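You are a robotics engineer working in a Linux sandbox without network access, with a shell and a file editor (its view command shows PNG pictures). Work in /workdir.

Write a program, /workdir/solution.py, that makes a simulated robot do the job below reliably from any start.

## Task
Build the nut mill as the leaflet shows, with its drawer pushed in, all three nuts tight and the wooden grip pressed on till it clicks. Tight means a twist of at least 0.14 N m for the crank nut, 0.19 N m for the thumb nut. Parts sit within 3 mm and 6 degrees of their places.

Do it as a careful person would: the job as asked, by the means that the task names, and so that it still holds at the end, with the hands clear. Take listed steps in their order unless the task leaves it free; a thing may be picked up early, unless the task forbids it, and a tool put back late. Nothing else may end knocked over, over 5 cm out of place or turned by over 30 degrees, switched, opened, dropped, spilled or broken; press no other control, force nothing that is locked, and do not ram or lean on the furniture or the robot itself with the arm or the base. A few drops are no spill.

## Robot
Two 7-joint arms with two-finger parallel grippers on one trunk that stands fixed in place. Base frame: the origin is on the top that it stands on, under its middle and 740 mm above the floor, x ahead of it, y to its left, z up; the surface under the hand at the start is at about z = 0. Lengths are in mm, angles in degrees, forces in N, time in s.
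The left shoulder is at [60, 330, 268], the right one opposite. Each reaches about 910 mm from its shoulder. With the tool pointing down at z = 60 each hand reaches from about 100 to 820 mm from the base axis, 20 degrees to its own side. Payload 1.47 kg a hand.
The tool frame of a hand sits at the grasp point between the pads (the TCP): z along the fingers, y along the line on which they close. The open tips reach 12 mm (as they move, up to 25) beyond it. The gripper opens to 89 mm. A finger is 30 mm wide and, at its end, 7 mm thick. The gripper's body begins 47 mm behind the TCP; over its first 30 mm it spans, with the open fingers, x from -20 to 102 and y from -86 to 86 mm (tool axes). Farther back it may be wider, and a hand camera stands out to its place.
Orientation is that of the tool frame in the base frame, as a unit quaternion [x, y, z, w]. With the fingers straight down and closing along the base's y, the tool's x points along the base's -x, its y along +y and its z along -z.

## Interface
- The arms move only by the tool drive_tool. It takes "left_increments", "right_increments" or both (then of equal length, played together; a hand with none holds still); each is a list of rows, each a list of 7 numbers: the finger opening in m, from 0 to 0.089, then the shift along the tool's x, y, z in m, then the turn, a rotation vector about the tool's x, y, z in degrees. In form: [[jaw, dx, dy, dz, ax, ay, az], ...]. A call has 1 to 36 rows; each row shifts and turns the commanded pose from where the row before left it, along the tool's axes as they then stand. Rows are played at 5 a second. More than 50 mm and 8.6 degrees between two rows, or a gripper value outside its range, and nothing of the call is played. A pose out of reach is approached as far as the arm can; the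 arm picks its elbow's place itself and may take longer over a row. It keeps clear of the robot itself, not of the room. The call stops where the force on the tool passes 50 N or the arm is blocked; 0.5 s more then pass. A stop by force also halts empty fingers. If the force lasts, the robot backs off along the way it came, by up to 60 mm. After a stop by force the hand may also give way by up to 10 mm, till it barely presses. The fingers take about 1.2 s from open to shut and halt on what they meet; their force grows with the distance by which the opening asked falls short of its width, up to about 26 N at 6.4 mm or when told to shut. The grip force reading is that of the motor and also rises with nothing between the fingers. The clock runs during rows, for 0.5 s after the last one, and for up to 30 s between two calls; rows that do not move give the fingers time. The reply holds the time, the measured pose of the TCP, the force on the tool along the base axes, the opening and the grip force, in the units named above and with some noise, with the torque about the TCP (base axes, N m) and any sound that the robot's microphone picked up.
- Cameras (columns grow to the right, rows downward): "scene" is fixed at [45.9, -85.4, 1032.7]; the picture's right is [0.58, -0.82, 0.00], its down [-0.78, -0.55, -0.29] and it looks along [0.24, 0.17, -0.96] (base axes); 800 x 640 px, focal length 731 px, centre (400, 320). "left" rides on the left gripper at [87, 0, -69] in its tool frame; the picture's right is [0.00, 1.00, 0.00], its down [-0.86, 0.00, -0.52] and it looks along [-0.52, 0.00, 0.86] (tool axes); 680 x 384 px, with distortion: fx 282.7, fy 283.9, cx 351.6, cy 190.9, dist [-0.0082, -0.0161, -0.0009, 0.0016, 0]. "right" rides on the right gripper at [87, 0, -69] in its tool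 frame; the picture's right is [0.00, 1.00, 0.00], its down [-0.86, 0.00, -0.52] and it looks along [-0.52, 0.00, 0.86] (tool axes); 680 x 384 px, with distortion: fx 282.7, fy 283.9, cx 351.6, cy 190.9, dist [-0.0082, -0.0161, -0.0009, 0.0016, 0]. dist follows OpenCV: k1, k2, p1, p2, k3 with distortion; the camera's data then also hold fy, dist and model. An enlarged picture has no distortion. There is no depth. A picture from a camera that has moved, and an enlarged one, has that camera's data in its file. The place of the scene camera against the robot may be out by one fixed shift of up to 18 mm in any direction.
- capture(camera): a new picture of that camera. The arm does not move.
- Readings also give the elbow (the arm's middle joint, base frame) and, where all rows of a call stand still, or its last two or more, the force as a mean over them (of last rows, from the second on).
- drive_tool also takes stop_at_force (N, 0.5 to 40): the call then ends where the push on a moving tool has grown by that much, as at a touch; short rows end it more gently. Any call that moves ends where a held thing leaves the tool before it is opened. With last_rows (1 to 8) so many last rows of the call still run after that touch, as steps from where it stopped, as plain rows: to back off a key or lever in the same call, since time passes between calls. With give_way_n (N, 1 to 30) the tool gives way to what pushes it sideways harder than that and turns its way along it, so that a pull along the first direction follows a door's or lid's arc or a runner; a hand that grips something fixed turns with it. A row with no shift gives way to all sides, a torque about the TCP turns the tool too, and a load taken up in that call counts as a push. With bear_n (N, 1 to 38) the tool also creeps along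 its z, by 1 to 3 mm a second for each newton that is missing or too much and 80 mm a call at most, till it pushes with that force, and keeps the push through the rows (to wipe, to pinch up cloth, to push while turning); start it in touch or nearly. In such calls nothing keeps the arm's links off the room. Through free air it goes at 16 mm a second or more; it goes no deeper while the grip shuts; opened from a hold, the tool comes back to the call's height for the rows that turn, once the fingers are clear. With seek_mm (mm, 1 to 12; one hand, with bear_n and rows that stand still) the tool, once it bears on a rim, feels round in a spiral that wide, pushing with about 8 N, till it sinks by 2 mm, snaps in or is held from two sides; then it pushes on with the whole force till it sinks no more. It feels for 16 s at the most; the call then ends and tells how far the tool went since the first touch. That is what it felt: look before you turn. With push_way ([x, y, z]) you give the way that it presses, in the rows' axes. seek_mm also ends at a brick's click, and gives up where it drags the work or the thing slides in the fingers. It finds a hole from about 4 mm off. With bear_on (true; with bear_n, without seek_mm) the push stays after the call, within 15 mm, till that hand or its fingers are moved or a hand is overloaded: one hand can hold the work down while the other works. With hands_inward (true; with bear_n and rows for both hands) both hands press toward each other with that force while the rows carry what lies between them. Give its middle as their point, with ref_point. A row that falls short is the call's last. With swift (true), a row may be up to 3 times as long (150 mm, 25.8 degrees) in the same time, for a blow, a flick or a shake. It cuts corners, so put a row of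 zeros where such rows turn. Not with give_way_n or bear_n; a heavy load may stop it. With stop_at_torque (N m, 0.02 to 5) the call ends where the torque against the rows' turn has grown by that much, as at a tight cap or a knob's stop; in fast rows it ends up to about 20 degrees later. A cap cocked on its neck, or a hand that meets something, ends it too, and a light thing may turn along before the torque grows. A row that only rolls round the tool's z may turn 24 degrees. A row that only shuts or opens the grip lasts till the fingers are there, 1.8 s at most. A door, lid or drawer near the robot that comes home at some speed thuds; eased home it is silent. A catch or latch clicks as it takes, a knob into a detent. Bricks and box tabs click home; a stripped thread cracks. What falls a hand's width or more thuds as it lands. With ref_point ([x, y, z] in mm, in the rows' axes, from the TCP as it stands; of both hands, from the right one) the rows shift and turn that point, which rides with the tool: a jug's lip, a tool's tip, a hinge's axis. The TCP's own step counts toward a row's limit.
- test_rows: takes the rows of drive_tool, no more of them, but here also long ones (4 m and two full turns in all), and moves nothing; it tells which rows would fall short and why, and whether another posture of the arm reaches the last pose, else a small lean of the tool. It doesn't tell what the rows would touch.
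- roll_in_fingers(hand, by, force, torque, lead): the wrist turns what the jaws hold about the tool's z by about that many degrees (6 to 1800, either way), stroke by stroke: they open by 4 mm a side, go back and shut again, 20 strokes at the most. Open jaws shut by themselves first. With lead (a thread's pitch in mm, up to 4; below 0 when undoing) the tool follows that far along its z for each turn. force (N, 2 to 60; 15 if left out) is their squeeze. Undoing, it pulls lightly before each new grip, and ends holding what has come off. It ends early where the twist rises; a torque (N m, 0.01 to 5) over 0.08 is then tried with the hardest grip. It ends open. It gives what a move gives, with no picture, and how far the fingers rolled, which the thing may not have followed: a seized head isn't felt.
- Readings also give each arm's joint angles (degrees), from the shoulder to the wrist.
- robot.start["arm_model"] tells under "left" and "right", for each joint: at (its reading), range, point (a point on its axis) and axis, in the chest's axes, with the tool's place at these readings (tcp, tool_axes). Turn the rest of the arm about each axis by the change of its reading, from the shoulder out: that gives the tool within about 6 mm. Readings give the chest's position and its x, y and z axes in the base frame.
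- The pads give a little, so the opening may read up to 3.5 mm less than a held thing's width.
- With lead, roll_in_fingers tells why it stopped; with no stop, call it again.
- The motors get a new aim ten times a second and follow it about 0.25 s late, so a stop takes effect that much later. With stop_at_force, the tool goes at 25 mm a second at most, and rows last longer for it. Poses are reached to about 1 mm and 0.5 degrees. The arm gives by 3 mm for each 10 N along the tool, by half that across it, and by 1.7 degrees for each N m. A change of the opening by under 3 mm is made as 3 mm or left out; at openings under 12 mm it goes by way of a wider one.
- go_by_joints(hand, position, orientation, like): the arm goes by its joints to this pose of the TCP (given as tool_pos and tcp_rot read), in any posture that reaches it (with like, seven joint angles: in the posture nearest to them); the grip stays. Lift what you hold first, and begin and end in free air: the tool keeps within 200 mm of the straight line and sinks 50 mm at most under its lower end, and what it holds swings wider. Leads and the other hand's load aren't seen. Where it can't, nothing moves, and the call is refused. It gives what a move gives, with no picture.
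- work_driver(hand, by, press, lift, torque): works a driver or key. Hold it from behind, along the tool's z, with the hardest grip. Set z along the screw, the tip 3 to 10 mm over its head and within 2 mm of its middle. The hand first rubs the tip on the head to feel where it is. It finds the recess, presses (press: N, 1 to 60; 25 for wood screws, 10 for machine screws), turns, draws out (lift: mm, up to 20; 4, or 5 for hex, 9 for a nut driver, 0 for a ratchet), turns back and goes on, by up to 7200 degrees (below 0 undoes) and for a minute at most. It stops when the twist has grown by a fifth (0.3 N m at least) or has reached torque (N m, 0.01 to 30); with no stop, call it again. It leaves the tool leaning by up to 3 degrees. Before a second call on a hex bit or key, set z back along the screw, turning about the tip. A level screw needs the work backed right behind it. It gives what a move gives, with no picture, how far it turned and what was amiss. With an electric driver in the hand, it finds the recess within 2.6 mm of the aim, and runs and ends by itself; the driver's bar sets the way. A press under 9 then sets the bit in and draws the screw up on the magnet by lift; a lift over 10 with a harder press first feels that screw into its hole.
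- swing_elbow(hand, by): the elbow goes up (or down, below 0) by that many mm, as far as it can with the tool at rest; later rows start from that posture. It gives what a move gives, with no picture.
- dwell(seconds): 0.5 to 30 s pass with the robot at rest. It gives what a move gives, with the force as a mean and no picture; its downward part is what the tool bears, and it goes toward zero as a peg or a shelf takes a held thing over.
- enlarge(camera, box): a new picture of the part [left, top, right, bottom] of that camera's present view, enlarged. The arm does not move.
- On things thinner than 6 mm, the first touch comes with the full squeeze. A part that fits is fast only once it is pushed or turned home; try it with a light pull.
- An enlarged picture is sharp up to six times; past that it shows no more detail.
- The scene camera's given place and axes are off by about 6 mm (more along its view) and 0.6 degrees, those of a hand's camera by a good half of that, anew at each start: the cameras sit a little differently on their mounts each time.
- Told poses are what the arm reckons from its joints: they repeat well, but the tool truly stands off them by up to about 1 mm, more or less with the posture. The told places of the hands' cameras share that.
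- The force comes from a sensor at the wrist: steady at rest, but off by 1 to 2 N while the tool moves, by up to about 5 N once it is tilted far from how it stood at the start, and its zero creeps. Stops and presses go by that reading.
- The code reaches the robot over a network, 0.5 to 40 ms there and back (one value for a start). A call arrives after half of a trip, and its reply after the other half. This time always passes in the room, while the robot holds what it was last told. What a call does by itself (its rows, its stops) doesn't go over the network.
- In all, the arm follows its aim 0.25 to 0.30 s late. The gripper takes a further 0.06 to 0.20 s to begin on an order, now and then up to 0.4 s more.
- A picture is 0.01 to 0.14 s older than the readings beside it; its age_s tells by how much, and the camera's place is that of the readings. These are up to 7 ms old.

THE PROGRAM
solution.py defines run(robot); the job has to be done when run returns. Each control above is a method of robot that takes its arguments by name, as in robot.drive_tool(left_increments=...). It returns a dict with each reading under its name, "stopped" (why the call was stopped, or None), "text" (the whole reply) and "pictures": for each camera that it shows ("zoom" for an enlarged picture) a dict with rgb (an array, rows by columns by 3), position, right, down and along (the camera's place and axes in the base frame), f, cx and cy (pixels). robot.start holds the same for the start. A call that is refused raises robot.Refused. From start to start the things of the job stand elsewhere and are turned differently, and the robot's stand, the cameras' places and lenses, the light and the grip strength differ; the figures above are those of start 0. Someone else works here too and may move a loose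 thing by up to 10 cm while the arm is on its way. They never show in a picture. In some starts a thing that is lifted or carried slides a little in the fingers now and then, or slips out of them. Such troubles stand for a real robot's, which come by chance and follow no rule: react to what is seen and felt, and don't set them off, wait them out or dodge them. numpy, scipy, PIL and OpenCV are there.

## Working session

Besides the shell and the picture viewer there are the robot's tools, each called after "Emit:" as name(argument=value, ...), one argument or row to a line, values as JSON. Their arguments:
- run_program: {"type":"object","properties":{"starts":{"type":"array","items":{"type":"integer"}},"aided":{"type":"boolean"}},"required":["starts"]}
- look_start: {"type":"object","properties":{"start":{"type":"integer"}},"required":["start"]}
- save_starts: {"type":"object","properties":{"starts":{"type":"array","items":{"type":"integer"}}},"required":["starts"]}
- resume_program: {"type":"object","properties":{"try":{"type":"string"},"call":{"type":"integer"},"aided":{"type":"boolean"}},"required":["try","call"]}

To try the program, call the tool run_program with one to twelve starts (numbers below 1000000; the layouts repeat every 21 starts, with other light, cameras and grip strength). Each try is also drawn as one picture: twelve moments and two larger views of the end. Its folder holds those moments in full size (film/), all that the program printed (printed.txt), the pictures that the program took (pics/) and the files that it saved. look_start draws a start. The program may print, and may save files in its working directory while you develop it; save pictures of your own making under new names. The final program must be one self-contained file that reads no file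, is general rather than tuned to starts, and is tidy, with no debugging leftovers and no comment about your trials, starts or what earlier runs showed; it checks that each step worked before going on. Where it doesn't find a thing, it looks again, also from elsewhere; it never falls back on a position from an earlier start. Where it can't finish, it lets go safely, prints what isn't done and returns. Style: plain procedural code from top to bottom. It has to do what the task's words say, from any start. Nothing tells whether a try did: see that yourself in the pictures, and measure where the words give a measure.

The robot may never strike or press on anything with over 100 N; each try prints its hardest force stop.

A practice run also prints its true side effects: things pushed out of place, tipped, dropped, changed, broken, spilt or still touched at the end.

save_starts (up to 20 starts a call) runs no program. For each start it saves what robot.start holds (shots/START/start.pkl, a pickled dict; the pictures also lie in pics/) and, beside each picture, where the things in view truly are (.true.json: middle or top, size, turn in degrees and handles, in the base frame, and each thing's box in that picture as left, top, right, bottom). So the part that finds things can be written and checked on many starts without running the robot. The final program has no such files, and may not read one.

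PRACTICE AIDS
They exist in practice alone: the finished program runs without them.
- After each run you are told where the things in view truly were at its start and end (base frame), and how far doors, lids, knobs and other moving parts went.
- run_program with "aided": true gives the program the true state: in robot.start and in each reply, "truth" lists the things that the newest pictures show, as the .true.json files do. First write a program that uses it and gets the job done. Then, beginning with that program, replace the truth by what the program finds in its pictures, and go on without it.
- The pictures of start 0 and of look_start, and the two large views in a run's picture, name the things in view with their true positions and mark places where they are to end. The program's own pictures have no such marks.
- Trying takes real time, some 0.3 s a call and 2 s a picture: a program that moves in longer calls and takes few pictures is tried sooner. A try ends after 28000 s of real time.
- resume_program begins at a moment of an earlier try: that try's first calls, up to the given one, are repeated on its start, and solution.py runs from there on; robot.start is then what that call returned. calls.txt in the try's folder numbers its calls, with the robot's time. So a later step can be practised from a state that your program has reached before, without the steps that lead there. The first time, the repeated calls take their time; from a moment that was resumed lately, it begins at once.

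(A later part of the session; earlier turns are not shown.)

```bash
cd /workdir && cat src/40_hands.py src/43_things.py src/45_routes.py
```

```text
# ---------------------------------------------------------------------------------------------
# The hands
# ---------------------------------------------------------------------------------------------

HANDS = ('left', 'right')
WIDEST = 89


def call(work, control, **arguments):
    reply = getattr(work['robot'], control)(**arguments)
    if 'left_tool_pos' in reply:
        work['readings'] = reply
    work['heard'] += ' '.join(line for line in reply['text'].splitlines() if line.startswith('heard'))
    return reply


def tool_pose(work, hand):
    readings = work['readings']
    return pose_at(readings[hand + '_tool_pos'], Rotation.from_quat(readings[hand + '_tcp_rot']).as_matrix())


def tool_axes(heading, pitch=0):
    """Fingers down, with the camera toward the heading; the pitch leans the wrist away from it."""
    return spin((0, 0, heading)) @ np.diag([1, -1, -1]) @ spin((0, pitch, 0))


def finger_reach(opening):
    """How far the finger tips stand beyond the grasp point."""
    return np.interp(opening, (0, 30, 45, 60, 76, 89), (25, 24.7, 23.6, 21.5, 17.5, 12))


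def finger_blocks(opening):
    tip, pad, bulge = finger_reach(opening), opening / 2, 57 + opening / 3
    solids = []
    for half, thick, z0, z1 in ((15.5, 7.5, tip - 10, tip), (16, 12, tip - 41, tip - 10),
                                (14, 30, tip - 56, tip - 41), (14, bulge - pad, -90, tip - 56)):
        solids += [block(-half, half, pad, pad + thick, z0, z1), block(-half, half, -pad - thick, -pad, z0, z1)]
    return solids


def hand_shape(opening):
    body = [block(-25, 25, -52, 52, -80, -47), block(-38, 38, -52, 52, -150, -80), block(-57, -30, -16, 16, -122, -78)]
    camera = [block(70, 108, -16, 16, -102, -63), block(30, 95, -12, 12, -132, -90)]
    return shape(finger_blocks(opening) + body + camera + [lathe([(46, -295), (46, -150)])])


def between(start, end, step, turn=8):
    """Poses along the straight way to the end, at most step and turn apart."""
    shift, twist = end[:3, 3] - start[:3, 3], spin_of(start[:3, :3].T @ end[:3, :3])
    count = int(max(np.linalg.norm(shift) / step, np.linalg.norm(twist) / turn)) + 1
    return [pose_at(start[:3, 3] + shift * t, start[:3, :3] @ spin(twist * t)) for t in np.arange(1, count + 1) / count]


def rows_through(work, hand, poses):
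    rows, at = [], tool_pose(work, hand)
    for pose in poses:
        change, at = inverse(at) @ pose, pose
        rows.append([work['jaw'][hand] / 1000, *(change[:3, 3] / 1000).tolist(), *spin_of(change[:3, :3]).tolist()])
    return rows


def drive(work, hand, poses, **options):
    """Takes the tool through the poses, as far as the arm stays off the walls; tells why it stopped early, if it did."""
    gaps = wall_gaps(work, hand, joints_of(work, hand), poses)
    count = np.cumprod(gaps[1:] > min(3, gaps[0] - 1)).sum()
    rows = rows_through(work, hand, poses[:count])
    for first in range(0, count, 36):
        reply = call(work, 'drive_tool', **{hand + '_increments': rows[first:first + 36]}, **options)
        if reply['stopped']:
            return reply['stopped']
    if count < len(poses): log('   WALL guard', gaps)
    return None if count == len(poses) else 'a wall is in the way'


def go_straight(work, hand, pose, step=20, **options):
    return drive(work, hand, between(tool_pose(work, hand), pose, step) + [pose], **options)


def settle(work, hand, pose, within=0.25):
    """Corrects what the arm has fallen short of the pose in free air."""
    for _ in range(5):
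        miss = inverse(tool_pose(work, hand)) @ pose
        if np.linalg.norm(miss[:3, 3]) < within and np.linalg.norm(spin_of(miss[:3, :3])) < 1.5 * within:
            break
        go_straight(work, hand, pose)


def set_jaw(work, hand, opening):
    work['jaw'][hand] = float(np.clip(opening, 0, WIDEST))
    drive(work, hand, [tool_pose(work, hand)] * 2)


def opening_of(work, hand):
    return work['readings'][hand + '_opening']


def push_to(work, hand, pose, force):
    """Goes straight to the pose, or till it feels that force; gives how far short it ends."""
    way = pose[:3, 3] - tool_pose(work, hand)[:3, 3]
    go_straight(work, hand, pose, 4.5, stop_at_force=force)
    return (pose[:3, 3] - tool_pose(work, hand)[:3, 3]) @ way / max(np.linalg.norm(way), 0.1)


def rise(work, hand, height):
    go_straight(work, hand, shifted(tool_pose(work, hand), height * UP), 12)
# ---------------------------------------------------------------------------------------------
# What is known of the things: each stands at a pose, sits on another, or is in a hand
# ---------------------------------------------------------------------------------------------

def pose_of(work, name):
    thing = work['things'][name]
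    if 'hand' in thing:
        return tool_pose(work, thing['hand']) @ thing['in hand']
    return pose_of(work, thing['on']) @ thing['seat'] if 'on' in thing else thing['pose']


def note_pose(work, name, pose, doubt=0):
    parent = work['things'].get(name, {}).get('on')
    place = {'on': parent, 'seat': inverse(pose_of(work, parent)) @ pose} if parent else {'pose': pose}
    work['things'][name] = dict(place, doubt=doubt)


def riders(work, name):
    return [other for other, thing in work['things'].items() if thing.get('on') == name]


def built(work, name):
    return name in riders(work, 'body')


def loose_parts(work):
    return [name for name in PARTS if 'pose' in work['things'].get(name, {})]


def held_by(work, hand):
    return next((name for name, thing in work['things'].items() if thing.get('hand') == hand), None)


def hold_on(work, name):
    """The pose of the tool in the axes of the part that it holds."""
    return inverse(work['things'][name]['in hand'])


def form_of(work, name):
    """A thing's shape, together with the parts that sit on it."""
    return dict(shape_of(name), fitted=[(shape_of(other), work['things'][other]['seat']) for other in riders(work, name)])


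def things_near(work, place, name):
    """The shapes and poses of the things that may hide some of the named one at that place."""
    return [(shape_of(other), pose_of(work, other)) for other in work['things'] if other not in (name, *riders(work, name))
            and distance_to(shape_of(other), carry(inverse(pose_of(work, other)), [place]))[0] < 130]


def neighbours(work, name):
    return things_near(work, pose_of(work, name)[:3, 3], name)


def obstacles(work, leave_out=()):
    """Points (x, y, z, doubt) on everything that stands on the table."""
    points = [work['clutter']]
    for name, thing in work['things'].items():
        if name not in leave_out and 'hand' not in thing:
            skin = carry(pose_of(work, name), surface(shape_of(name)))
            points.append(np.c_[skin, np.full(len(skin), thing['doubt'])])
    return np.vstack(points)
# ---------------------------------------------------------------------------------------------
# The arms' postures
# ---------------------------------------------------------------------------------------------

# From shoulder to elbow, wrist and grasp point, each in the axes of its own link.
UPPER_ARM, FOREARM, HAND = np.array([(52.5, 0, 293), (-77.5, 0, 342.5), (-76, 0, 246.8)])
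# Balls (x, y, z, radius) that fill the left elbow and forearm, in the forearm's axes.
BALLS = np.array([(0, 0, 0, 58), (0, 50, 0, 52), (0, 95, 0, 48), (-55, 70, 60, 52), (-77, 20, 130, 52),
                  (-77, 0, 200, 52), (-77, 0, 270, 68), (-77, 0, 342, 68)], float)
ACROSS = np.array([0, 1.0, 0])


def side_of(hand):
    return 1 if hand == 'left' else -1


def other_hand(hand):
    return HANDS[hand == 'left']


def spins(axis, angles):
    return Rotation.from_rotvec(np.outer(angles, axis), degrees=True).as_matrix()


def units(vectors):
    return vectors / np.linalg.norm(vectors, axis=-1, keepdims=True)


def angle_of(sine, cosine):
    return np.degrees(np.arctan2(sine, cosine))


def joints_of(work, hand):
    return np.array(work['readings'][hand + '_joint angles'])


def arm_at(work, hand, postures):
    """The tool's poses and the arm's balls for rows of joint angles."""
    turns = list(map(spins, [-side_of(hand) * UP, ACROSS] * 4, np.transpose(postures)))
    upper = turns[0] @ turns[1] @ turns[2]
    fore = upper @ turns[3]
    wrist = fore @ turns[4] @ turns[5]
    elbows, tools = work['shoulder'][hand] + upper @ UPPER_ARM, np.tile(np.eye(4), (len(upper), 1, 1))
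    tools[:, :3, :3], tools[:, :3, 3] = wrist @ turns[6] * (-1, -1, 1), elbows + fore @ FOREARM + wrist @ HAND
    balls = np.tile(BALLS * (1, side_of(hand), 1, 1), (len(upper), 1, 1))
    balls[..., :3] = elbows[:, None] + balls[..., :3] @ fore.transpose(0, 2, 1)
    return tools, balls


def postures_for(work, hand, pose):
    """Rows of joint angles that take the tool to the pose, and how far each tips the elbow aside."""
    upper_length, fore_length = np.linalg.norm([UPPER_ARM, FOREARM], axis=1)
    out, axes = pose[:3, 3] - work['shoulder'][hand], pose[:3, :3] * (-1, -1, 1)
    roll = wrap(angle_of(*(np.cross(UP, out) @ axes)[:2]) + np.arange(0, 360, 5))
    wrist = axes @ spins(UP, -roll)
    way = out - wrist @ HAND
    span = np.linalg.norm(way, axis=1)
    able = (span > 100) & (span < upper_length + fore_length - 12)
    span, way = span.clip(100, upper_length + fore_length - 12), units(way)
    at_wrist = np.arccos((span ** 2 + fore_length ** 2 - upper_length ** 2) / (2 * span * fore_length))
    at_shoulder = np.arccos((span ** 2 + upper_length ** 2 - fore_length ** 2) / (2 * span * upper_length))
    dip = at_wrist - np.arctan(FOREARM[0] / FOREARM[2])
    bend = np.degrees(dip + at_shoulder + np.arctan(UPPER_ARM[0] / UPPER_ARM[2]))
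    # The elbow has to stand so that the forearm is square to the wrist's hinge.
    top = units(UP - way[:, 2:] * way)
    aside = np.cross(top, way)
    along, above, beside = ((wrist[:, :, 1] * axis).sum(1) for axis in (way, top, aside))
    cosine = along / np.tan(dip) / np.hypot(above, beside)
    swivel = np.arctan2(beside, above) - np.sign(beside) * np.arccos(cosine.clip(-1, 1))
    raised = np.cos(swivel)[:, None] * top + np.sin(swivel)[:, None] * aside
    hinge, forward = np.cross(raised, way), np.cos(dip)[:, None] * way - np.sin(dip)[:, None] * raised
    fore = np.stack([np.cross(hinge, forward), hinge, forward], -1)
    upper, last = fore @ spins(ACROSS, -bend), fore.transpose(0, 2, 1) @ wrist
    ahead = np.where(upper[:, 2, 0] > 0, -1, 1)
    postures = np.c_[angle_of(ahead * upper[:, 1, 2], ahead * upper[:, 0, 2]),
                     ahead * np.degrees(np.arccos(upper[:, 2, 2].clip(-1, 1))),
                     angle_of(ahead * upper[:, 2, 1], -ahead * upper[:, 2, 0]), bend,
                     angle_of(-last[:, 0, 1], last[:, 1, 1]), angle_of(-last[:, 2, 0], last[:, 2, 2]), roll]
    postures[:, ::2] *= -side_of(hand)
    able &= np.abs(cosine) < 1
    return postures[able], np.degrees(swivel[able])


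def wall_room(work, low, high):
    """How far boxes with those corners stay from the walls."""
    (_, right), (back, left) = work['table']
    return np.minimum.reduce([back - high[..., 0], left - high[..., 1], low[..., 1] - right])


def arm_room(work, balls):
    """For each posture, how far its balls stay from the walls and the mast."""
    centres, radii = balls[..., :3], balls[..., 3:]
    mast = np.linalg.norm(centres[..., :2], axis=-1) - radii[..., 0] - 55
    return np.minimum(wall_room(work, centres - radii, centres + radii), mast).min(1)


def good_postures(work, hand, pose, like=None):
    """The joint angles that will do for the pose, each with its strain, the best first."""
    postures, swivel = postures_for(work, hand, pose)
    if not len(postures):
        return []
    low, high = work['ranges'][hand].T
    slack, room = np.minimum(postures - low, high - postures).min(1), arm_room(work, arm_at(work, hand, postures)[1])
    strain = ((swivel / 25) ** 2 + (postures[:, 2] / 70) ** 2 + (postures[:, 4] / 100) ** 2 + (postures[:, 6] / 130) ** 4
              + (1 - slack / 15).clip(0) ** 2 + (1.6 - room / 55).clip(0) ** 2)
    able = (slack > 3) & (room > 8) & (np.abs(swivel) < 60) & (np.abs(postures[:, 4]) < 100)
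    order = np.argsort(strain if like is None else strain + (((postures - like) / 20) ** 2).sum(1))
    return [(postures[i], strain[i]) for i in order if able[i]]


def best_posture(work, hand, pose, like=None):
    return next(iter(good_postures(work, hand, pose, like)), (None, np.inf))


def followed(work, hand, joints, poses):
    """The postures that the arm takes, from the given one on, when its tool is led through the poses."""
    postures, starts = [joints], [arm_at(work, hand, [joints])[0][0], *poses]
    for start, end in zip(starts, poses):
        for step in between(start, end, 25, 12):
            tools = np.vstack([arm_at(work, hand, joints + np.eye(8, 7, -1) / 100)[0], [step]])
            changes = np.c_[tools[1:, :3, 3] - tools[0, :3, 3], spin_of(tools[1:, :3, :3] @ tools[0, :3, :3].T)]
            joints = joints + np.linalg.pinv(changes[:7].T) @ changes[7] / 100
        postures.append(joints)
    return np.array(postures)


def wall_gaps(work, hand, joints, poses):
    """The room that the arm has in the given posture and at each of the poses that it is led through."""
    return arm_room(work, arm_at(work, hand, followed(work, hand, joints, poses))[1])


# ---------------------------------------------------------------------------------------------
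# Room to move
# ---------------------------------------------------------------------------------------------

ROOMY = 25
# About how far the hand goes for a degree of each joint.
LEVERS = np.array([8, 6, 4, 5, 4, 4, 1.5])


def around(cloud, place, reach):
    return cloud[(np.abs(cloud[:, 0] - place[0]) < reach) & (np.abs(cloud[:, 1] - place[1]) < reach)]


def room_round(form, pose, cloud):
    """How far the shape is from the cloud, up to ROOMY."""
    (low, high), (x, y, z, doubt) = extent(form, pose), cloud.T
    reach = doubt + ROOMY
    near = cloud[(z + reach > low[2]) & (x + reach > low[0]) & (x - reach < high[0]) & (y + reach > low[1]) & (y - reach < high[1])]
    points, reach = carry(inverse(pose), near[:, :3]), near[:, 3:] + ROOMY
    inside = ((points + reach > form['low']) & (points - reach < form['high'])).all(1)
    return np.min(distance_to(form, points[inside]) - near[inside, 3], initial=ROOMY)


def hand_room(work, pose, opening, cloud, load=None):
    """How far a hand and its load (a shape and its pose in the tool) stay from cloud, walls and table."""
    form = hand_shape(opening)
    low, high = extent(form, pose)
    room = min(room_round(form, pose, cloud), 6 * low[2], wall_room(work, low, high) - 5)
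    return min(room, room_round(load[0], pose @ load[1], cloud)) if load else room


def forearm_room(work, hand, balls, cloud):
    """How far the balls of one posture stay from the cloud, the arm's own base left aside."""
    tall = cloud[cloud[:, 2] + cloud[:, 3] > (balls[:, 2] - balls[:, 3]).min() - ROOMY]
    tall = tall[np.linalg.norm(tall[:, :2] - work['shoulder'][hand][:2], axis=1) > 70]
    gaps = cdist(balls[:, :3], tall[:, :3]) - balls[:, 3:] - tall[:, 3]
    return min(np.min(gaps, initial=ROOMY), arm_room(work, balls[None])[0])


def shoulder_balls(work, hand, joints):
    across = spin(-side_of(hand) * joints[0] * UP) @ ACROSS
    return np.c_[work['shoulder'][hand] + np.outer((-60, 0, 60), across), np.full(3, 62)]


def awkwardness(work, hand, pose, opening, cloud, height=0, load=None):
    """How ill a pose suits the hand, coming straight down to it from that height; infinite if it won't do."""
    joints, strain = best_posture(work, hand, pose)
    if np.isinf(strain):
        return np.inf
    room = forearm_room(work, hand, arm_at(work, hand, [joints])[1][0], cloud)
    cloud = np.vstack([around(cloud, pose[:3, 3], 400), shoulder_balls(work, hand, joints)])
    for z in spread(0, height, 18):
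        room = min(room, hand_room(work, shifted(pose, z * UP), opening, cloud, load))
        if room < 1:
            return np.inf
    return 12 / room + strain


def fits(work, hand, pose, opening, cloud, height=0, load=None):
    return np.isfinite(awkwardness(work, hand, pose, opening, cloud, height, load))


def ranked(options, cost):
    """The options of finite cost, the cheapest first."""
    costs = [cost(option) for option in options]
    return [options[i] for i in np.argsort(costs, kind='stable') if np.isfinite(costs[i])]


def load_of(work, hand):
    name = held_by(work, hand)
    return name and (shape_of(name), work['things'][name]['in hand'])


def arm_cloud(work, hand):
    """Points (x, y, z, radius) that stand for an arm and its hand as they are."""
    balls = arm_at(work, hand, [joints_of(work, hand)])[1][0]
    upper = np.linspace((*work['shoulder'][hand], 100), balls[0], 4)
    skin = carry(tool_pose(work, hand), surface(hand_shape(opening_of(work, hand)))[::3])
    return np.vstack([np.vstack([balls, upper]) + (0, 0, 0, 10), np.c_[skin, np.full(len(skin), 3)]])


def detours(work, hand, start, goal):
    """Ever longer ways from one pose to another (up, across and down), as the poses on the way."""
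    def raised(pose, height):
        return [shifted(pose, (height - pose[2, 3]) * UP)] if height > pose[2, 3] + 5 else []

    lower, higher = sorted((start[2, 3], goal[2, 3]))
    if gap_between(start, goal) < 70 or lower > 160:
        yield [], [], []
    for height in (max(higher, 160), max(higher, 160) + 40, 250, 290, 330):
        yield raised(start, height), [], raised(goal, height)
    dice = np.random.default_rng(0)
    for _ in range(120):
        out, reach, height, roll = dice.uniform((-45, 260, 170, -160), (30, 450, 350, 160)) * (side_of(hand), 1, 1, 1)
        middle = flat_pose(*work['shoulder'][hand][:2], 0, out) @ pose_at((reach, 0, height), tool_axes(roll))
        yield raised(start, dice.uniform(100, height)), [middle], raised(goal, dice.uniform(100, height))


def steps_through(stops, rates):
    """Postures on the way through the stops, so close that the change of the joints times the rates is under 1."""
    return np.vstack([np.linspace(a, b, int(np.abs(b - a) @ rates) + 2)[1:] for a, b in zip(stops, stops[1:])])


def find_route(work, hand, goal, onward):
    """Postures that lead through free air from the present one to the goal, and let the tool go onward; or None."""
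    start, load, first = tool_pose(work, hand), load_of(work, hand), joints_of(work, hand)
    cloud = np.vstack([obstacles(work), arm_cloud(work, other_hand(hand))])
    opening = max(opening_of(work, hand), work['jaw'][hand])
    postures = good_postures(work, hand, goal, best_posture(work, hand, onward[0])[0] if len(onward) else None)
    last = next((joints for joints, _ in postures[:8] if wall_gaps(work, hand, joints, onward).min() > 8), None)

    def room(pose, balls):
        return min(hand_room(work, pose, opening, cloud, load), forearm_room(work, hand, balls, cloud))

    def free(pose, balls):
        need = min(gap - 1 + np.linalg.norm((pose[:3, 3] - place) * (0.1, 0.1, 0.02)) for place, gap in ends)
        return room(pose, balls) >= min(need, 12)

    if last is None:
        return None
    ends = [(pose[:3, 3], room(pose, balls)) for pose, balls in zip(*arm_at(work, hand, [first, last]))]
    for way in detours(work, hand, start, goal) if ends[1][1] > -3 else ():
        stops = [best_posture(work, hand, pose, near) for poses, near in zip(way, (first, None, last)) for pose in poses]
        if all(np.isfinite(strain) for _, strain in stops):
            route = [first, *(joints for joints, _ in stops), last]
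            poses, balls = arm_at(work, hand, steps_through(route, LEVERS / 22))
            if all(map(free, poses[3::6], balls[3::6])) and all(map(free, poses, balls)):
                return route
    return None


def take_posture(work, hand, joints):
    """Moves the arm's joints to those angles; tells whether the robot would."""
    pose = arm_at(work, hand, [joints])[0][0]
    try:
        reply = call(work, 'go_by_joints', hand=hand, position=pose[:3, 3].tolist(), like=joints.tolist(),
                     orientation=Rotation.from_matrix(pose[:3, :3]).as_quat().tolist())
    except work['robot'].Refused as refusal:
        log('   refused', hand, P(pose), joints, str(refusal)[:140])
        return False
    if reply['stopped']:
        raise RuntimeError(f'the {hand} hand was {reply["stopped"]}')
    return True


def travel(work, hand, goal, onward=()):
    """Takes the hand to the goal if there is a way; tells whether it is there and can go on through the onward poses."""
    route = find_route(work, hand, goal, onward)
    if route is None:
        log('   no route', hand, P(goal))
        return False
    for leg in zip(route, route[1:]):
        if not [take_posture(work, hand, joints) for joints in steps_through(leg, LEVERS / 650)][-1]:
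            return False
    if not held_by(work, hand) and abs(opening_of(work, hand) - work['jaw'][hand]) > 2:
        set_jaw(work, hand, work['jaw'][hand])
    rows = rows_through(work, hand, onward)
    return not rows or 'every row is in reach' in call(work, 'test_rows', **{hand + '_increments': rows})['text']


def station(hand, x, y, heading, pitch):
    """A tool pose high over the table for the left hand, or its mirror image for the right one."""
    return pose_at((x, side_of(hand) * y, 300), tool_axes(side_of(hand) * heading, pitch))


def park(work, hand):
    """Takes the hand up and out of the other one's way."""
    for x, y, heading in ((320, 560, 40), (390, 330, 0), (350, 300, 0)):
        goal = station(hand, x, y, heading, 0)
        miss = inverse(tool_pose(work, hand)) @ goal
        if np.linalg.norm(miss[:3, 3]) < 5 and np.linalg.norm(spin_of(miss[:3, :3])) < 5 or travel(work, hand, goal):
            return
    raise RuntimeError(f'there is no way back for the {hand} hand')
```

```bash
cd /workdir && cat src/60_handling.py src/70_siting.py
```

```text
# ---------------------------------------------------------------------------------------------
# Taking and setting down
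# ---------------------------------------------------------------------------------------------

# How an upright part is held: the spots, the height of the finger tips there, its width between
# the pads, and the headings of the tool in the part's axes.
ANY_WAY = tuple(range(0, 360, 15))
MIDDLE = ((0, 0),)
HOLDS = {
    'drawer': (((0, -18.5),), 14, 54, (90, 270)),
    'ring': (MIDDLE, 10.5, 48, ANY_WAY),
    'shaft': (MIDDLE, 72, 10, ANY_WAY),
    'hopper': (MIDDLE, 37, 84.5, ANY_WAY),
    'spacer': (MIDDLE, 46, 20, ANY_WAY),
    'bar': (MIDDLE, 1.5, 24, (0, 180)),
    'thumb nut': (MIDDLE, 4, 26, ANY_WAY),
    'bush': (MIDDLE, 2, 24, ANY_WAY),
    'collar': (MIDDLE, 3, 28, ANY_WAY),
    'crank': (((28, 0), (42, 0), (56, 0)), 2, 20, (0, 180)),
    'crank nut': (MIDDLE, 4, 22, ANY_WAY),
    'grip': (MIDDLE, 19, 26, ANY_WAY),
}
# Further holds, which only serve to move a part: the crank's pin and the drawer's rear half.
SPARE_HOLDS = {'crank': (((CRANK_THROW, 0),), 14, 8, (60, 90, 120, 240, 270, 300)), 'drawer': (((0, 10), (0, 36)), 14, 54, (90, 270))}
PITCHES = (0, 15, -15, 30, -30, -37, 45, 60)
# The hopper is held aslant, so that the shaft passes beside the palm.
BUILD_PITCH = {'hopper': 35}


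def gape_for(name, hold):
    """The opening in which the fingers go round the part, for a pose of the tool in the part's axes."""
    x, y, z = carry(inverse(hold), surface(shape_of(name))).T
    return min(2 * np.abs(y[(np.abs(x) < 17) & (z < 26)]).max(initial=4) + 9, WIDEST)


def holding_pose(spot, width, heading, pitch, shy=0):
    """The tool's pose with its lowest finger corner level with the spot, and its pads above it or shy of it."""
    axes, tip = tool_axes(heading, pitch), finger_reach(width)
    pad = axes @ (-8 * np.clip(pitch / 30, -1, 1), 0, tip - 6) + spin((0, 0, heading)) @ (shy * np.sign(pitch), 0, 0)
    corner = axes @ (-15.5 * np.sign(pitch), 0, tip)
    return pose_at(np.subtract(spot, (pad[0], pad[1], corner[2])), axes)


def upright_holds(name, pitch):
    """Tool poses, in the part's axes, that hold it as it stands."""
    spots, tips, width, headings = HOLDS[kind_of(name)]
    return [holding_pose((*spot, tips), width, heading, pitch) for spot in spots for heading in headings]


def holds_on(work, name, pitch, makeshift):
    """Tool poses, in the part's axes, that hold it as it rests now: the usual ones, or makeshifts for a tight spot."""
    pose, form, kind = pose_of(work, name), shape_of(name), kind_of(name)
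    spots, tips, width, headings = SPARE_HOLDS.get(kind, HOLDS[kind]) if makeshift else HOLDS[kind]
    floor, turn = carry(pose, surface(form))[:, 2].min(), yaw_of(pose)
    if tilt_of(pose) < 30:
        spots = [(x, y, min(tips, 1.5) if makeshift and tips < 5 else tips) for x, y in spots]
        pose, turn = np.eye(4), 0
    elif tilt_of(pose) > 150:
        spots = [middle_of(form, pose) - 9 * UP]
    elif headings is ANY_WAY:
        spots, turn = carry(pose, [(0, 0, min(tips + more, form['high'][2] - 3)) for more in (6, 12)]) - 9 * UP, bearing(pose[:3, 2])
        headings = (0, 180)
        if makeshift and form['high'][2] < 70:
            spots, headings = [middle_of(form, pose) - 9 * UP], (90, 270)
    else:
        spots = []
    floor = floor + 1.5 if tilt_of(pose) else 0
    return [inverse(pose) @ holding_pose((x, y, max(floor, z)), width, turn + heading, pitch, shy)
            for x, y, z in spots for heading in headings for shy in ((0, 6, 12) if makeshift and abs(pitch) > 20 else (0,))]


def approach(work, hand, name, holds, suits):
    """Brings the open hand above the part, for the best of the holds that suits; gives that hold."""
    pose, cloud = pose_of(work, name), obstacles(work, [name])
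    top = extent(shape_of(name), pose)[1][2]

    def height(hold):
        return top + 25 - extent(hand_shape(gape_for(name, hold)), pose @ hold)[0][2]

    def cost(hold):
        return awkwardness(work, hand, pose @ hold, gape_for(name, hold), cloud, height(hold)) + (180 - tilt_of(pose @ hold)) / 12

    for hold in islice(filter(suits, ranked(holds, cost)), 10):
        park(work, other_hand(hand))
        work['jaw'][hand] = gape_for(name, hold)
        if travel(work, hand, shifted(pose @ hold, height(hold) * UP), [pose @ hold]):
            return hold
    return None


def take(work, hand, name, pitches, suits, makeshift=False):
    """Picks the part up in a hold that suits, if the hand can."""
    for _ in range(3):
        holds = [hold for pitch in pitches for hold in holds_on(work, name, pitch, makeshift)]
        hold, expected = approach(work, hand, name, holds, suits), pose_of(work, name)
        if hold is None:
            return False
        expect(work, hand, name, 7, 0 if kind_of(name) in ROUND and tilt_of(expected) % 179 < 30 else 7.5)
        goal = pose_of(work, name) @ hold
        if angle_between(goal[:3, 0], (expected @ hold)[:3, 0]) < 20 and \
                fits(work, hand, goal, work['jaw'][hand], obstacles(work, [name])):
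            break
    else:
        return False
    settle(work, hand, shifted(goal, (tool_pose(work, hand)[2, 3] - goal[2, 3] - 18) * UP), 0.5)
    short = push_to(work, hand, goal, 4)
    if short > 3:
        raise RuntimeError(f'something is in the way of the fingers at the {name}')
    settle(work, hand, shifted(goal, max(short, 0) * UP), 0.4)
    work['things'][name] = {'hand': hand, 'in hand': inverse(tool_pose(work, hand)) @ pose_of(work, name), 'doubt': 0}
    work['things'][name]['in hand'][1, 3] = inverse(hold)[1, 3]
    set_jaw(work, hand, 0)
    show(work, hand, 'gripped ' + name)
    check_held(work, hand, name)
    note_held(work, hand, name)
    foot = extent(shape_of(name), pose_of(work, name))[0][2]
    rise(work, hand, np.max(around(obstacles(work), pose_of(work, name)[:3, 3], 12)[:, 2] - foot + 8, initial=35))
    return True


def let_go(work, hand, name, pose):
    """Opens the fingers and lifts them clear of the part, which is to stay at that pose."""
    work['things'][name] = {'pose': pose, 'doubt': 2}
    set_jaw(work, hand, opening_of(work, hand) + 9)
    tips = extent(hand_shape(work['jaw'][hand]), tool_pose(work, hand))[0][2]
    rise(work, hand, max(extent(shape_of(name), pose)[1][2] + 25 - tips, 25))


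def gap_map(work, cloud):
    """The level distance from each cell of the table to the cloud or the table's bounds."""
    low, high = work['table']
    free = np.ones(((high - low) / CELL).astype(int) + 1, np.uint8)
    free[[0, -1]] = free[:, [0, -1]] = 0
    free[cell_of(work, free, cloud)] = 0
    return cv2.distanceTransform(free, cv2.DIST_L2, 5) * CELL


def cell_of(work, grid, points):
    index = ((points[..., :2] - work['table'][0]) / CELL + 0.5).astype(int).clip(0, np.subtract(grid.shape, 1))
    return index[..., 0], index[..., 1]


def free_places(work, hand, name):
    """Places where the part may be left for the builder, the best first."""
    cloud = np.vstack([obstacles(work, [name]), work['kept free']])
    cells, form = level_cells(*work['table']), shape_of(name)
    room, tall = (gap_map(work, some)[cell_of(work, cells[..., 0], cells)] for some in (cloud, cloud[cloud[:, 2] > 100]))
    room -= np.linalg.norm((form['high'] - form['low'])[:2]) / 2
    reach = [np.linalg.norm(cells[..., :2] - work['shoulder'][arm][:2], axis=-1) for arm in (work['builder'], hand)]
    cost = (np.linalg.norm(cells - pose_of(work, name)[:3, 3], axis=-1) / 10 + 2 * (40 - room).clip(0) + (110 - tall).clip(0)
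            + (260 - np.minimum(*reach)).clip(0) + (np.maximum(*reach) - 560).clip(0) / 2 + (190 - cells[..., 0]).clip(0))
    cost[room < 14] = np.inf
    places = []
    while len(places) < 8 and np.isfinite(cost.min()):
        places.append(cells[np.unravel_index(cost.argmin(), cost.shape)])
        cost[np.linalg.norm(cells - places[-1], axis=-1) < 50] = np.inf
    return places


def stances_for(name, hold):
    """The rotations in which a part can be set down from that hold, the nearest to upright first."""
    form, hand = shape_of(name), hand_shape(gape_for(name, hold))
    turns = [np.eye(3)]
    if kind_of(name) in (*ROUND, 'shaft'):
        across = units(hold[:3, 1] * (1, 1, 0) if abs(hold[2, 1]) < 0.7 else np.cross(hold[:3, 2], UP))
        turns += [spin(across * side * LYING_TILT.get(kind_of(name), 90)) for side in (-1, 1)]
    return [axes for axes in turns if extent(hand, resting(form, axes) @ hold)[0][2] > -2]


def set_down(work, hand, name, suits=lambda hold: True):
    """Leaves the held part on the table, where the builder can take it in a hold that suits."""
    form, cloud, hold = shape_of(name), obstacles(work), hold_on(work, name)
    wanted = [other for other in upright_holds(name, BUILD_PITCH.get(name, 0))[::-1] if suits(other)]

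    def cost(pose):
        easy = tilt_of(pose) > 30 or any(awkwardness(work, work['builder'], pose @ other, gape_for(name, other), cloud) < 3
                                         for other in wanted)
        return awkwardness(work, hand, shifted(pose @ hold, 3 * UP), gape_for(name, hold), cloud, 40) + (0 if easy else 5)

    for axes in stances_for(name, hold):
        for place in free_places(work, hand, name):
            for pose in ranked([resting(form, spin((0, 0, yaw)) @ axes, place) for yaw in range(0, 360, 30)], cost)[:2]:
                if travel(work, hand, shifted(pose @ hold, 30 * UP), [pose @ hold]):
                    has_slid(work, hand, name)
                    goal = pose @ hold_on(work, name)
                    go_straight(work, hand, shifted(goal, 20 * UP))
                    short = push_to(work, hand, shifted(goal, -4 * UP), 3) - 4
                    show(work, hand, 'set down %s short %.1f' % (name, short))
                    if short < 5:
                        check_held(work, hand, name)
                        return let_go(work, hand, name, pose)
                    rise(work, hand, 40)
                    break
    raise RuntimeError(f'there is no place to set the {name} down')


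def move_aside(work, name, suits=lambda hold: True, waiting=()):
    """Moves a part to a free place, with either hand, and first its neighbours if they are in the way."""
    fallen = tilt_of(pose_of(work, name)) > 30
    for _ in range(8):
        for upright, makeshift in ((True, False), (False, False), (False, True)) if fallen else ((True, False), (True, True)):
            def settable(hold):
                return any(axes[2, 2] > 0.9 or not upright for axes in stances_for(name, hold))

            for hand in (work['builder'], other_hand(work['builder'])):
                if take(work, hand, name, PITCHES, settable, makeshift):
                    return set_down(work, hand, name, suits)
        skin = carry(pose_of(work, name), surface(shape_of(name)))
        gaps = {other: distance_to(shape_of(other), carry(inverse(pose_of(work, other)), skin)).min()
                for other in loose_parts(work) if other not in (name, *waiting)}
        if min(gaps.values(), default=np.inf) < 50 and len(waiting) < 2:
            move_aside(work, min(gaps, key=gaps.get), waiting=(name, *waiting))
        else:
            # The heights of unknown things are upper bounds; the fingers feel their way where they are lowered.
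            near = np.linalg.norm(work['clutter'][:, :2] - skin[:, :2].mean(0), axis=1) < 120
            work['clutter'][near, 2] = work['clutter'][near, 2] / 2 - 6
    raise RuntimeError(f'no hand can take the {name}')


def fetch(work, name, suits):
    """Gets the part into the builder's hand, in a hold that suits."""
    for _ in range(4):
        if name not in work['things']:
            raise RuntimeError(f'the {name} is not to be seen')
        if held_by(work, work['builder']) == name:
            return
        upright = tilt_of(pose_of(work, name)) < 30
        pitches = (BUILD_PITCH.get(name, 0),) if upright else (-30, -15, 0, 45) if name == 'grip' else ()
        if take(work, work['builder'], name, pitches, suits):
            return
        move_aside(work, name, suits)
    raise RuntimeError(f'the {name} cannot be taken as it has to be held')
# ---------------------------------------------------------------------------------------------
# Giving the mill room: it is dragged by its posts till every step can be done on it
# ---------------------------------------------------------------------------------------------

PLINTH = block(-80, 80, -65, 65, 0, 6)
RUNWAY = block(-47, 47, -178, -65, 0, 6)
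DRAWER_WAY = (flat_pose(0, -114, 12.5), flat_pose(0, -59, 12.5))
TRAIL = 120


def drag_outcome(side, vector):
    """How the mill moves, in its own axes, when a post is dragged: it trails like a cart."""
    post, back, poses = np.array([side * POST_X, 0.0, 0]), np.array([-side, 0.0, 0]), []
    for _ in range(10):
        trailing, post = post + TRAIL * back, post + vector / 10
        back = (trailing - post) / np.linalg.norm(trailing - post)
        poses.append(flat_pose(*(post + POST_X * back)[:2], 0, bearing(-side * back)))
    return poses[4::5]


DRAGS = [(side, vector, drag_outcome(side, vector)) for side in (-1, 1) for angle in (0, 45, -45, 100, -100)
         for vector in [spin((0, 0, angle)) @ (side * 45, 0, 0)]]


def border_of(area):
    return frame(area['low'][0], area['high'][0], area['low'][1], area['high'][1], 0)[::4, :3]


def pushing_poses(y):
    """Tool poses, in the mill's axes, with the edge of the shut fingers toward the drawer's knob."""
    return [holding_pose((0, y, 21), 0, heading, 0) for heading in (90, 270)]


def fork_poses(work, crank):
    """Poses in which the helper's fingers stand on both sides of the crank's pin, the straightest first."""
    pin = carry(crank, (CRANK_THROW, 0, 0))
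    out = bearing(pin - work['shoulder'][other_hand(work['builder'])])
    headings = [yaw_of(crank) + 180 + aside for aside in (0, -15, 15, -30, 30, -45, 45)]
    return [pose_at((*pin[:2], 189.5), tool_axes(heading, 80)) @ pose_at((0, 0, -6))
            for heading in headings if abs(wrap(heading - out)) < 50]


def fork_cost(work, pose, cloud):
    return max(awkwardness(work, other_hand(work['builder']), pose @ pose_at((0, 0, back)), 26, cloud) for back in (0, -50))


def forkable(work, crank, cloud):
    return any(fork_cost(work, pose, cloud) < 6 for pose in fork_poses(work, crank))


def drawer_hold_suits(work, mill, hold, cloud):
    return all(fits(work, work['builder'], mill @ pose @ hold, gape_for('drawer', hold), cloud, 50) for pose in DRAWER_WAY)


def hands_can_work(work, mill, cloud):
    """Whether the hands have the room and the reach for the drawer and the nuts with the mill at that pose."""
    hand = work['builder']
    nuts = [[mill @ holding_pose((x, 0, 138), 26, heading, 0) for heading in range(0, 360, 45)] for x in (-POST_X, POST_X)]
    return (any(drawer_hold_suits(work, mill, hold, cloud) for hold in upright_holds('drawer', 0))
            and any(fits(work, hand, mill @ pose, 0, cloud, 50) for pose in pushing_poses(-140))
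            and all(hand_room(work, pose, 35, cloud) > 4 for poses in nuts for pose in poses)
            and all(any(awkwardness(work, hand, pose, 35, cloud) < 4 for pose in poses) for poses in nuts)
            and any(forkable(work, mill @ turned((0, 0, yaw)), cloud) for yaw in range(0, 360, 45)))


def plan_drags(work):
    """The fewest drags that give the mill room, as a list of indices into DRAGS."""
    loose = loose_parts(work)
    cloud = obstacles(work, ['body', *loose])
    low, middle, high = (gap_map(work, cloud[cloud[:, 2] >= z]) for z in (0, 125, 210))
    centres = np.array([middle_of(shape_of(name), pose_of(work, name)) for name in loose])
    sizes = np.array([np.linalg.norm((shape_of(name)['high'] - shape_of(name)['low'])[:2]) / 2.4 for name in loose])
    posts = np.array([(-POST_X, 0, 0), (POST_X, 0, 0)])

    def spots(mills, points):
        return np.einsum('nij,kj->nki', mills[:, :3, :3], points) + mills[:, None, :3, 3]

    def gap(grid, mills, points):
        return grid[cell_of(work, grid, spots(mills, points))].min(1)

    def reach(mills, hand, points):
        return np.linalg.norm((spots(mills, points) - work['shoulder'][hand])[..., :2], axis=-1)

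    def swept(mills, area):
        local = np.einsum('nji,nkj->nki', mills[:, :2, :2], centres[:, :2] - mills[:, None, :2, 3])
        beyond = np.maximum(area['low'][:2] - local, local - area['high'][:2])
        return np.linalg.norm(beyond.clip(0), axis=-1) < sizes + 15

    def roomy(mills, spare):
        near = reach(mills, work['builder'], posts)
        return ((gap(low, mills, border_of(RUNWAY)) > 4 + spare) & (gap(high, mills, posts) > 116 + spare)
                & (near.min(1) > 255 + spare) & (near.max(1) < 610 - spare)
                & (reach(mills, other_hand(work['builder']), posts).mean(1) < 940 - spare))

    mills, plans, cleared = pose_of(work, 'body')[None], [[]], np.zeros((1, len(loose)), bool)
    best, least, seen = None, np.inf, set()
    while len(mills) and len(plans[0]) < min(least, 12):
        costs = len(plans[0]) + 1.5 * (cleared | swept(mills, RUNWAY)).sum(1) * bool(plans[0])
        costs[~roomy(mills, 14 if plans[0] else 0)] = np.inf
        for i in np.argsort(costs)[:12]:
            if costs[i] < least and hands_can_work(work, mills[i], cloud):
                best, least = plans[i], costs[i]
        onward, room = [], np.minimum(gap(low, mills, border_of(PLINTH)) - 1, 16)
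        for number, (side, _, (half, whole)) in enumerate(DRAGS):
            post, ends = posts[[(side + 1) // 2]], mills @ whole
            able = (gap(low, mills @ half, border_of(PLINTH)) >= room) & (gap(low, ends, border_of(PLINTH)) >= room)
            for at in (mills, ends):
                able &= (gap(middle, at, post) > 55) & (np.abs(reach(at, work['builder'], post)[:, 0] - 440) < 240)
            more = cleared | swept(mills @ half, PLINTH) | swept(ends, PLINTH)
            onward += [(more[i].sum(), ends[i], plans[i] + [number], more[i]) for i in np.flatnonzero(able)]
        fresh = []
        for _, mill, plan, more in sorted(onward, key=lambda option: option[0]):
            key = (round(mill[0, 3] / 18), round(mill[1, 3] / 18), round(yaw_of(mill) / 12))
            if key not in seen:
                seen.add(key)
                fresh.append((mill, plan, more))
        mills, plans, cleared = np.array([f[0] for f in fresh]), [f[1] for f in fresh], np.array([f[2] for f in fresh])
    if best is None:
        raise RuntimeError('there is no place to work on the mill')
    return best


def drag(work, side, vector):
    hand, mill = work['builder'], pose_of(work, 'body')
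    cloud, others, way = obstacles(work), obstacles(work, ['body']), mill[:3, :3] @ vector
    holds = [holding_pose((side * POST_X, 0, 80), 8, bearing(vector) + heading, 0) for heading in ANY_WAY]

    def cost(hold):
        return (awkwardness(work, hand, mill @ hold, 22, cloud, 80) + awkwardness(work, hand, shifted(mill @ hold, way), 22, others, 80)
                + 3 * abs(hold[:3, 0] @ vector) / np.linalg.norm(vector))

    work['jaw'][hand] = 22
    for hold in ranked(holds, cost)[:5]:
        if travel(work, hand, shifted(mill @ hold, 85 * UP), [mill @ hold, shifted(mill @ hold, way)]):
            break
    else:
        raise RuntimeError('the post cannot be reached')
    expect(work, hand, 'body', 6, 5)
    mill = pose_of(work, 'body')
    settle(work, hand, shifted(mill @ hold, 70 * UP), 0.5)
    if push_to(work, hand, mill @ hold, 6) > 3:
        raise RuntimeError('something is in the way of the fingers at the post')
    set_jaw(work, hand, 0)
    short = push_to(work, hand, shifted(mill @ hold, way), 24)
    show(work, hand, 'dragged %.1f' % short)
    set_jaw(work, hand, 22)
    rise(work, hand, 100)
    note_pose(work, 'body', mill @ drag_outcome(side, vector * (1 - short / np.linalg.norm(vector)))[-1], 5)
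    expect(work, hand, 'body', 18, 15)


def in_the_way(work, area, margin):
    """The loose parts within the margin of some points of the table."""
    gaps = gap_map(work, area)
    return [name for name in loose_parts(work)
            if gaps[cell_of(work, gaps, carry(pose_of(work, name), surface(shape_of(name))))].min() < margin]


def site_mill(work):
    """Drags the mill to where it has room, and clears the drawer's way into it."""
    for _ in range(40):
        plan, mills = plan_drags(work), [pose_of(work, 'body')]
        for number in plan:
            mills += [mills[-1] @ pose for pose in DRAGS[number][2]]
        area = np.vstack([carry(mill, surface(shape([PLINTH]))) for mill in mills[1:]] + [carry(mills[-1], surface(shape([RUNWAY])))])
        work['kept free'] = np.c_[area, np.zeros(len(area))]
        blockers = [name for name in in_the_way(work, area, 14 if plan else 6) if plan or name != 'drawer']
        log('   plan', plan, 'to', P(mills[-1]), 'blockers', blockers)
        if blockers:
            move_aside(work, blockers[0])
        elif plan:
            park(work, other_hand(work['builder']))
            drag(work, *DRAGS[plan[0]][:2])
        else:
            return
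    raise RuntimeError('the mill does not get to where it has room')
```

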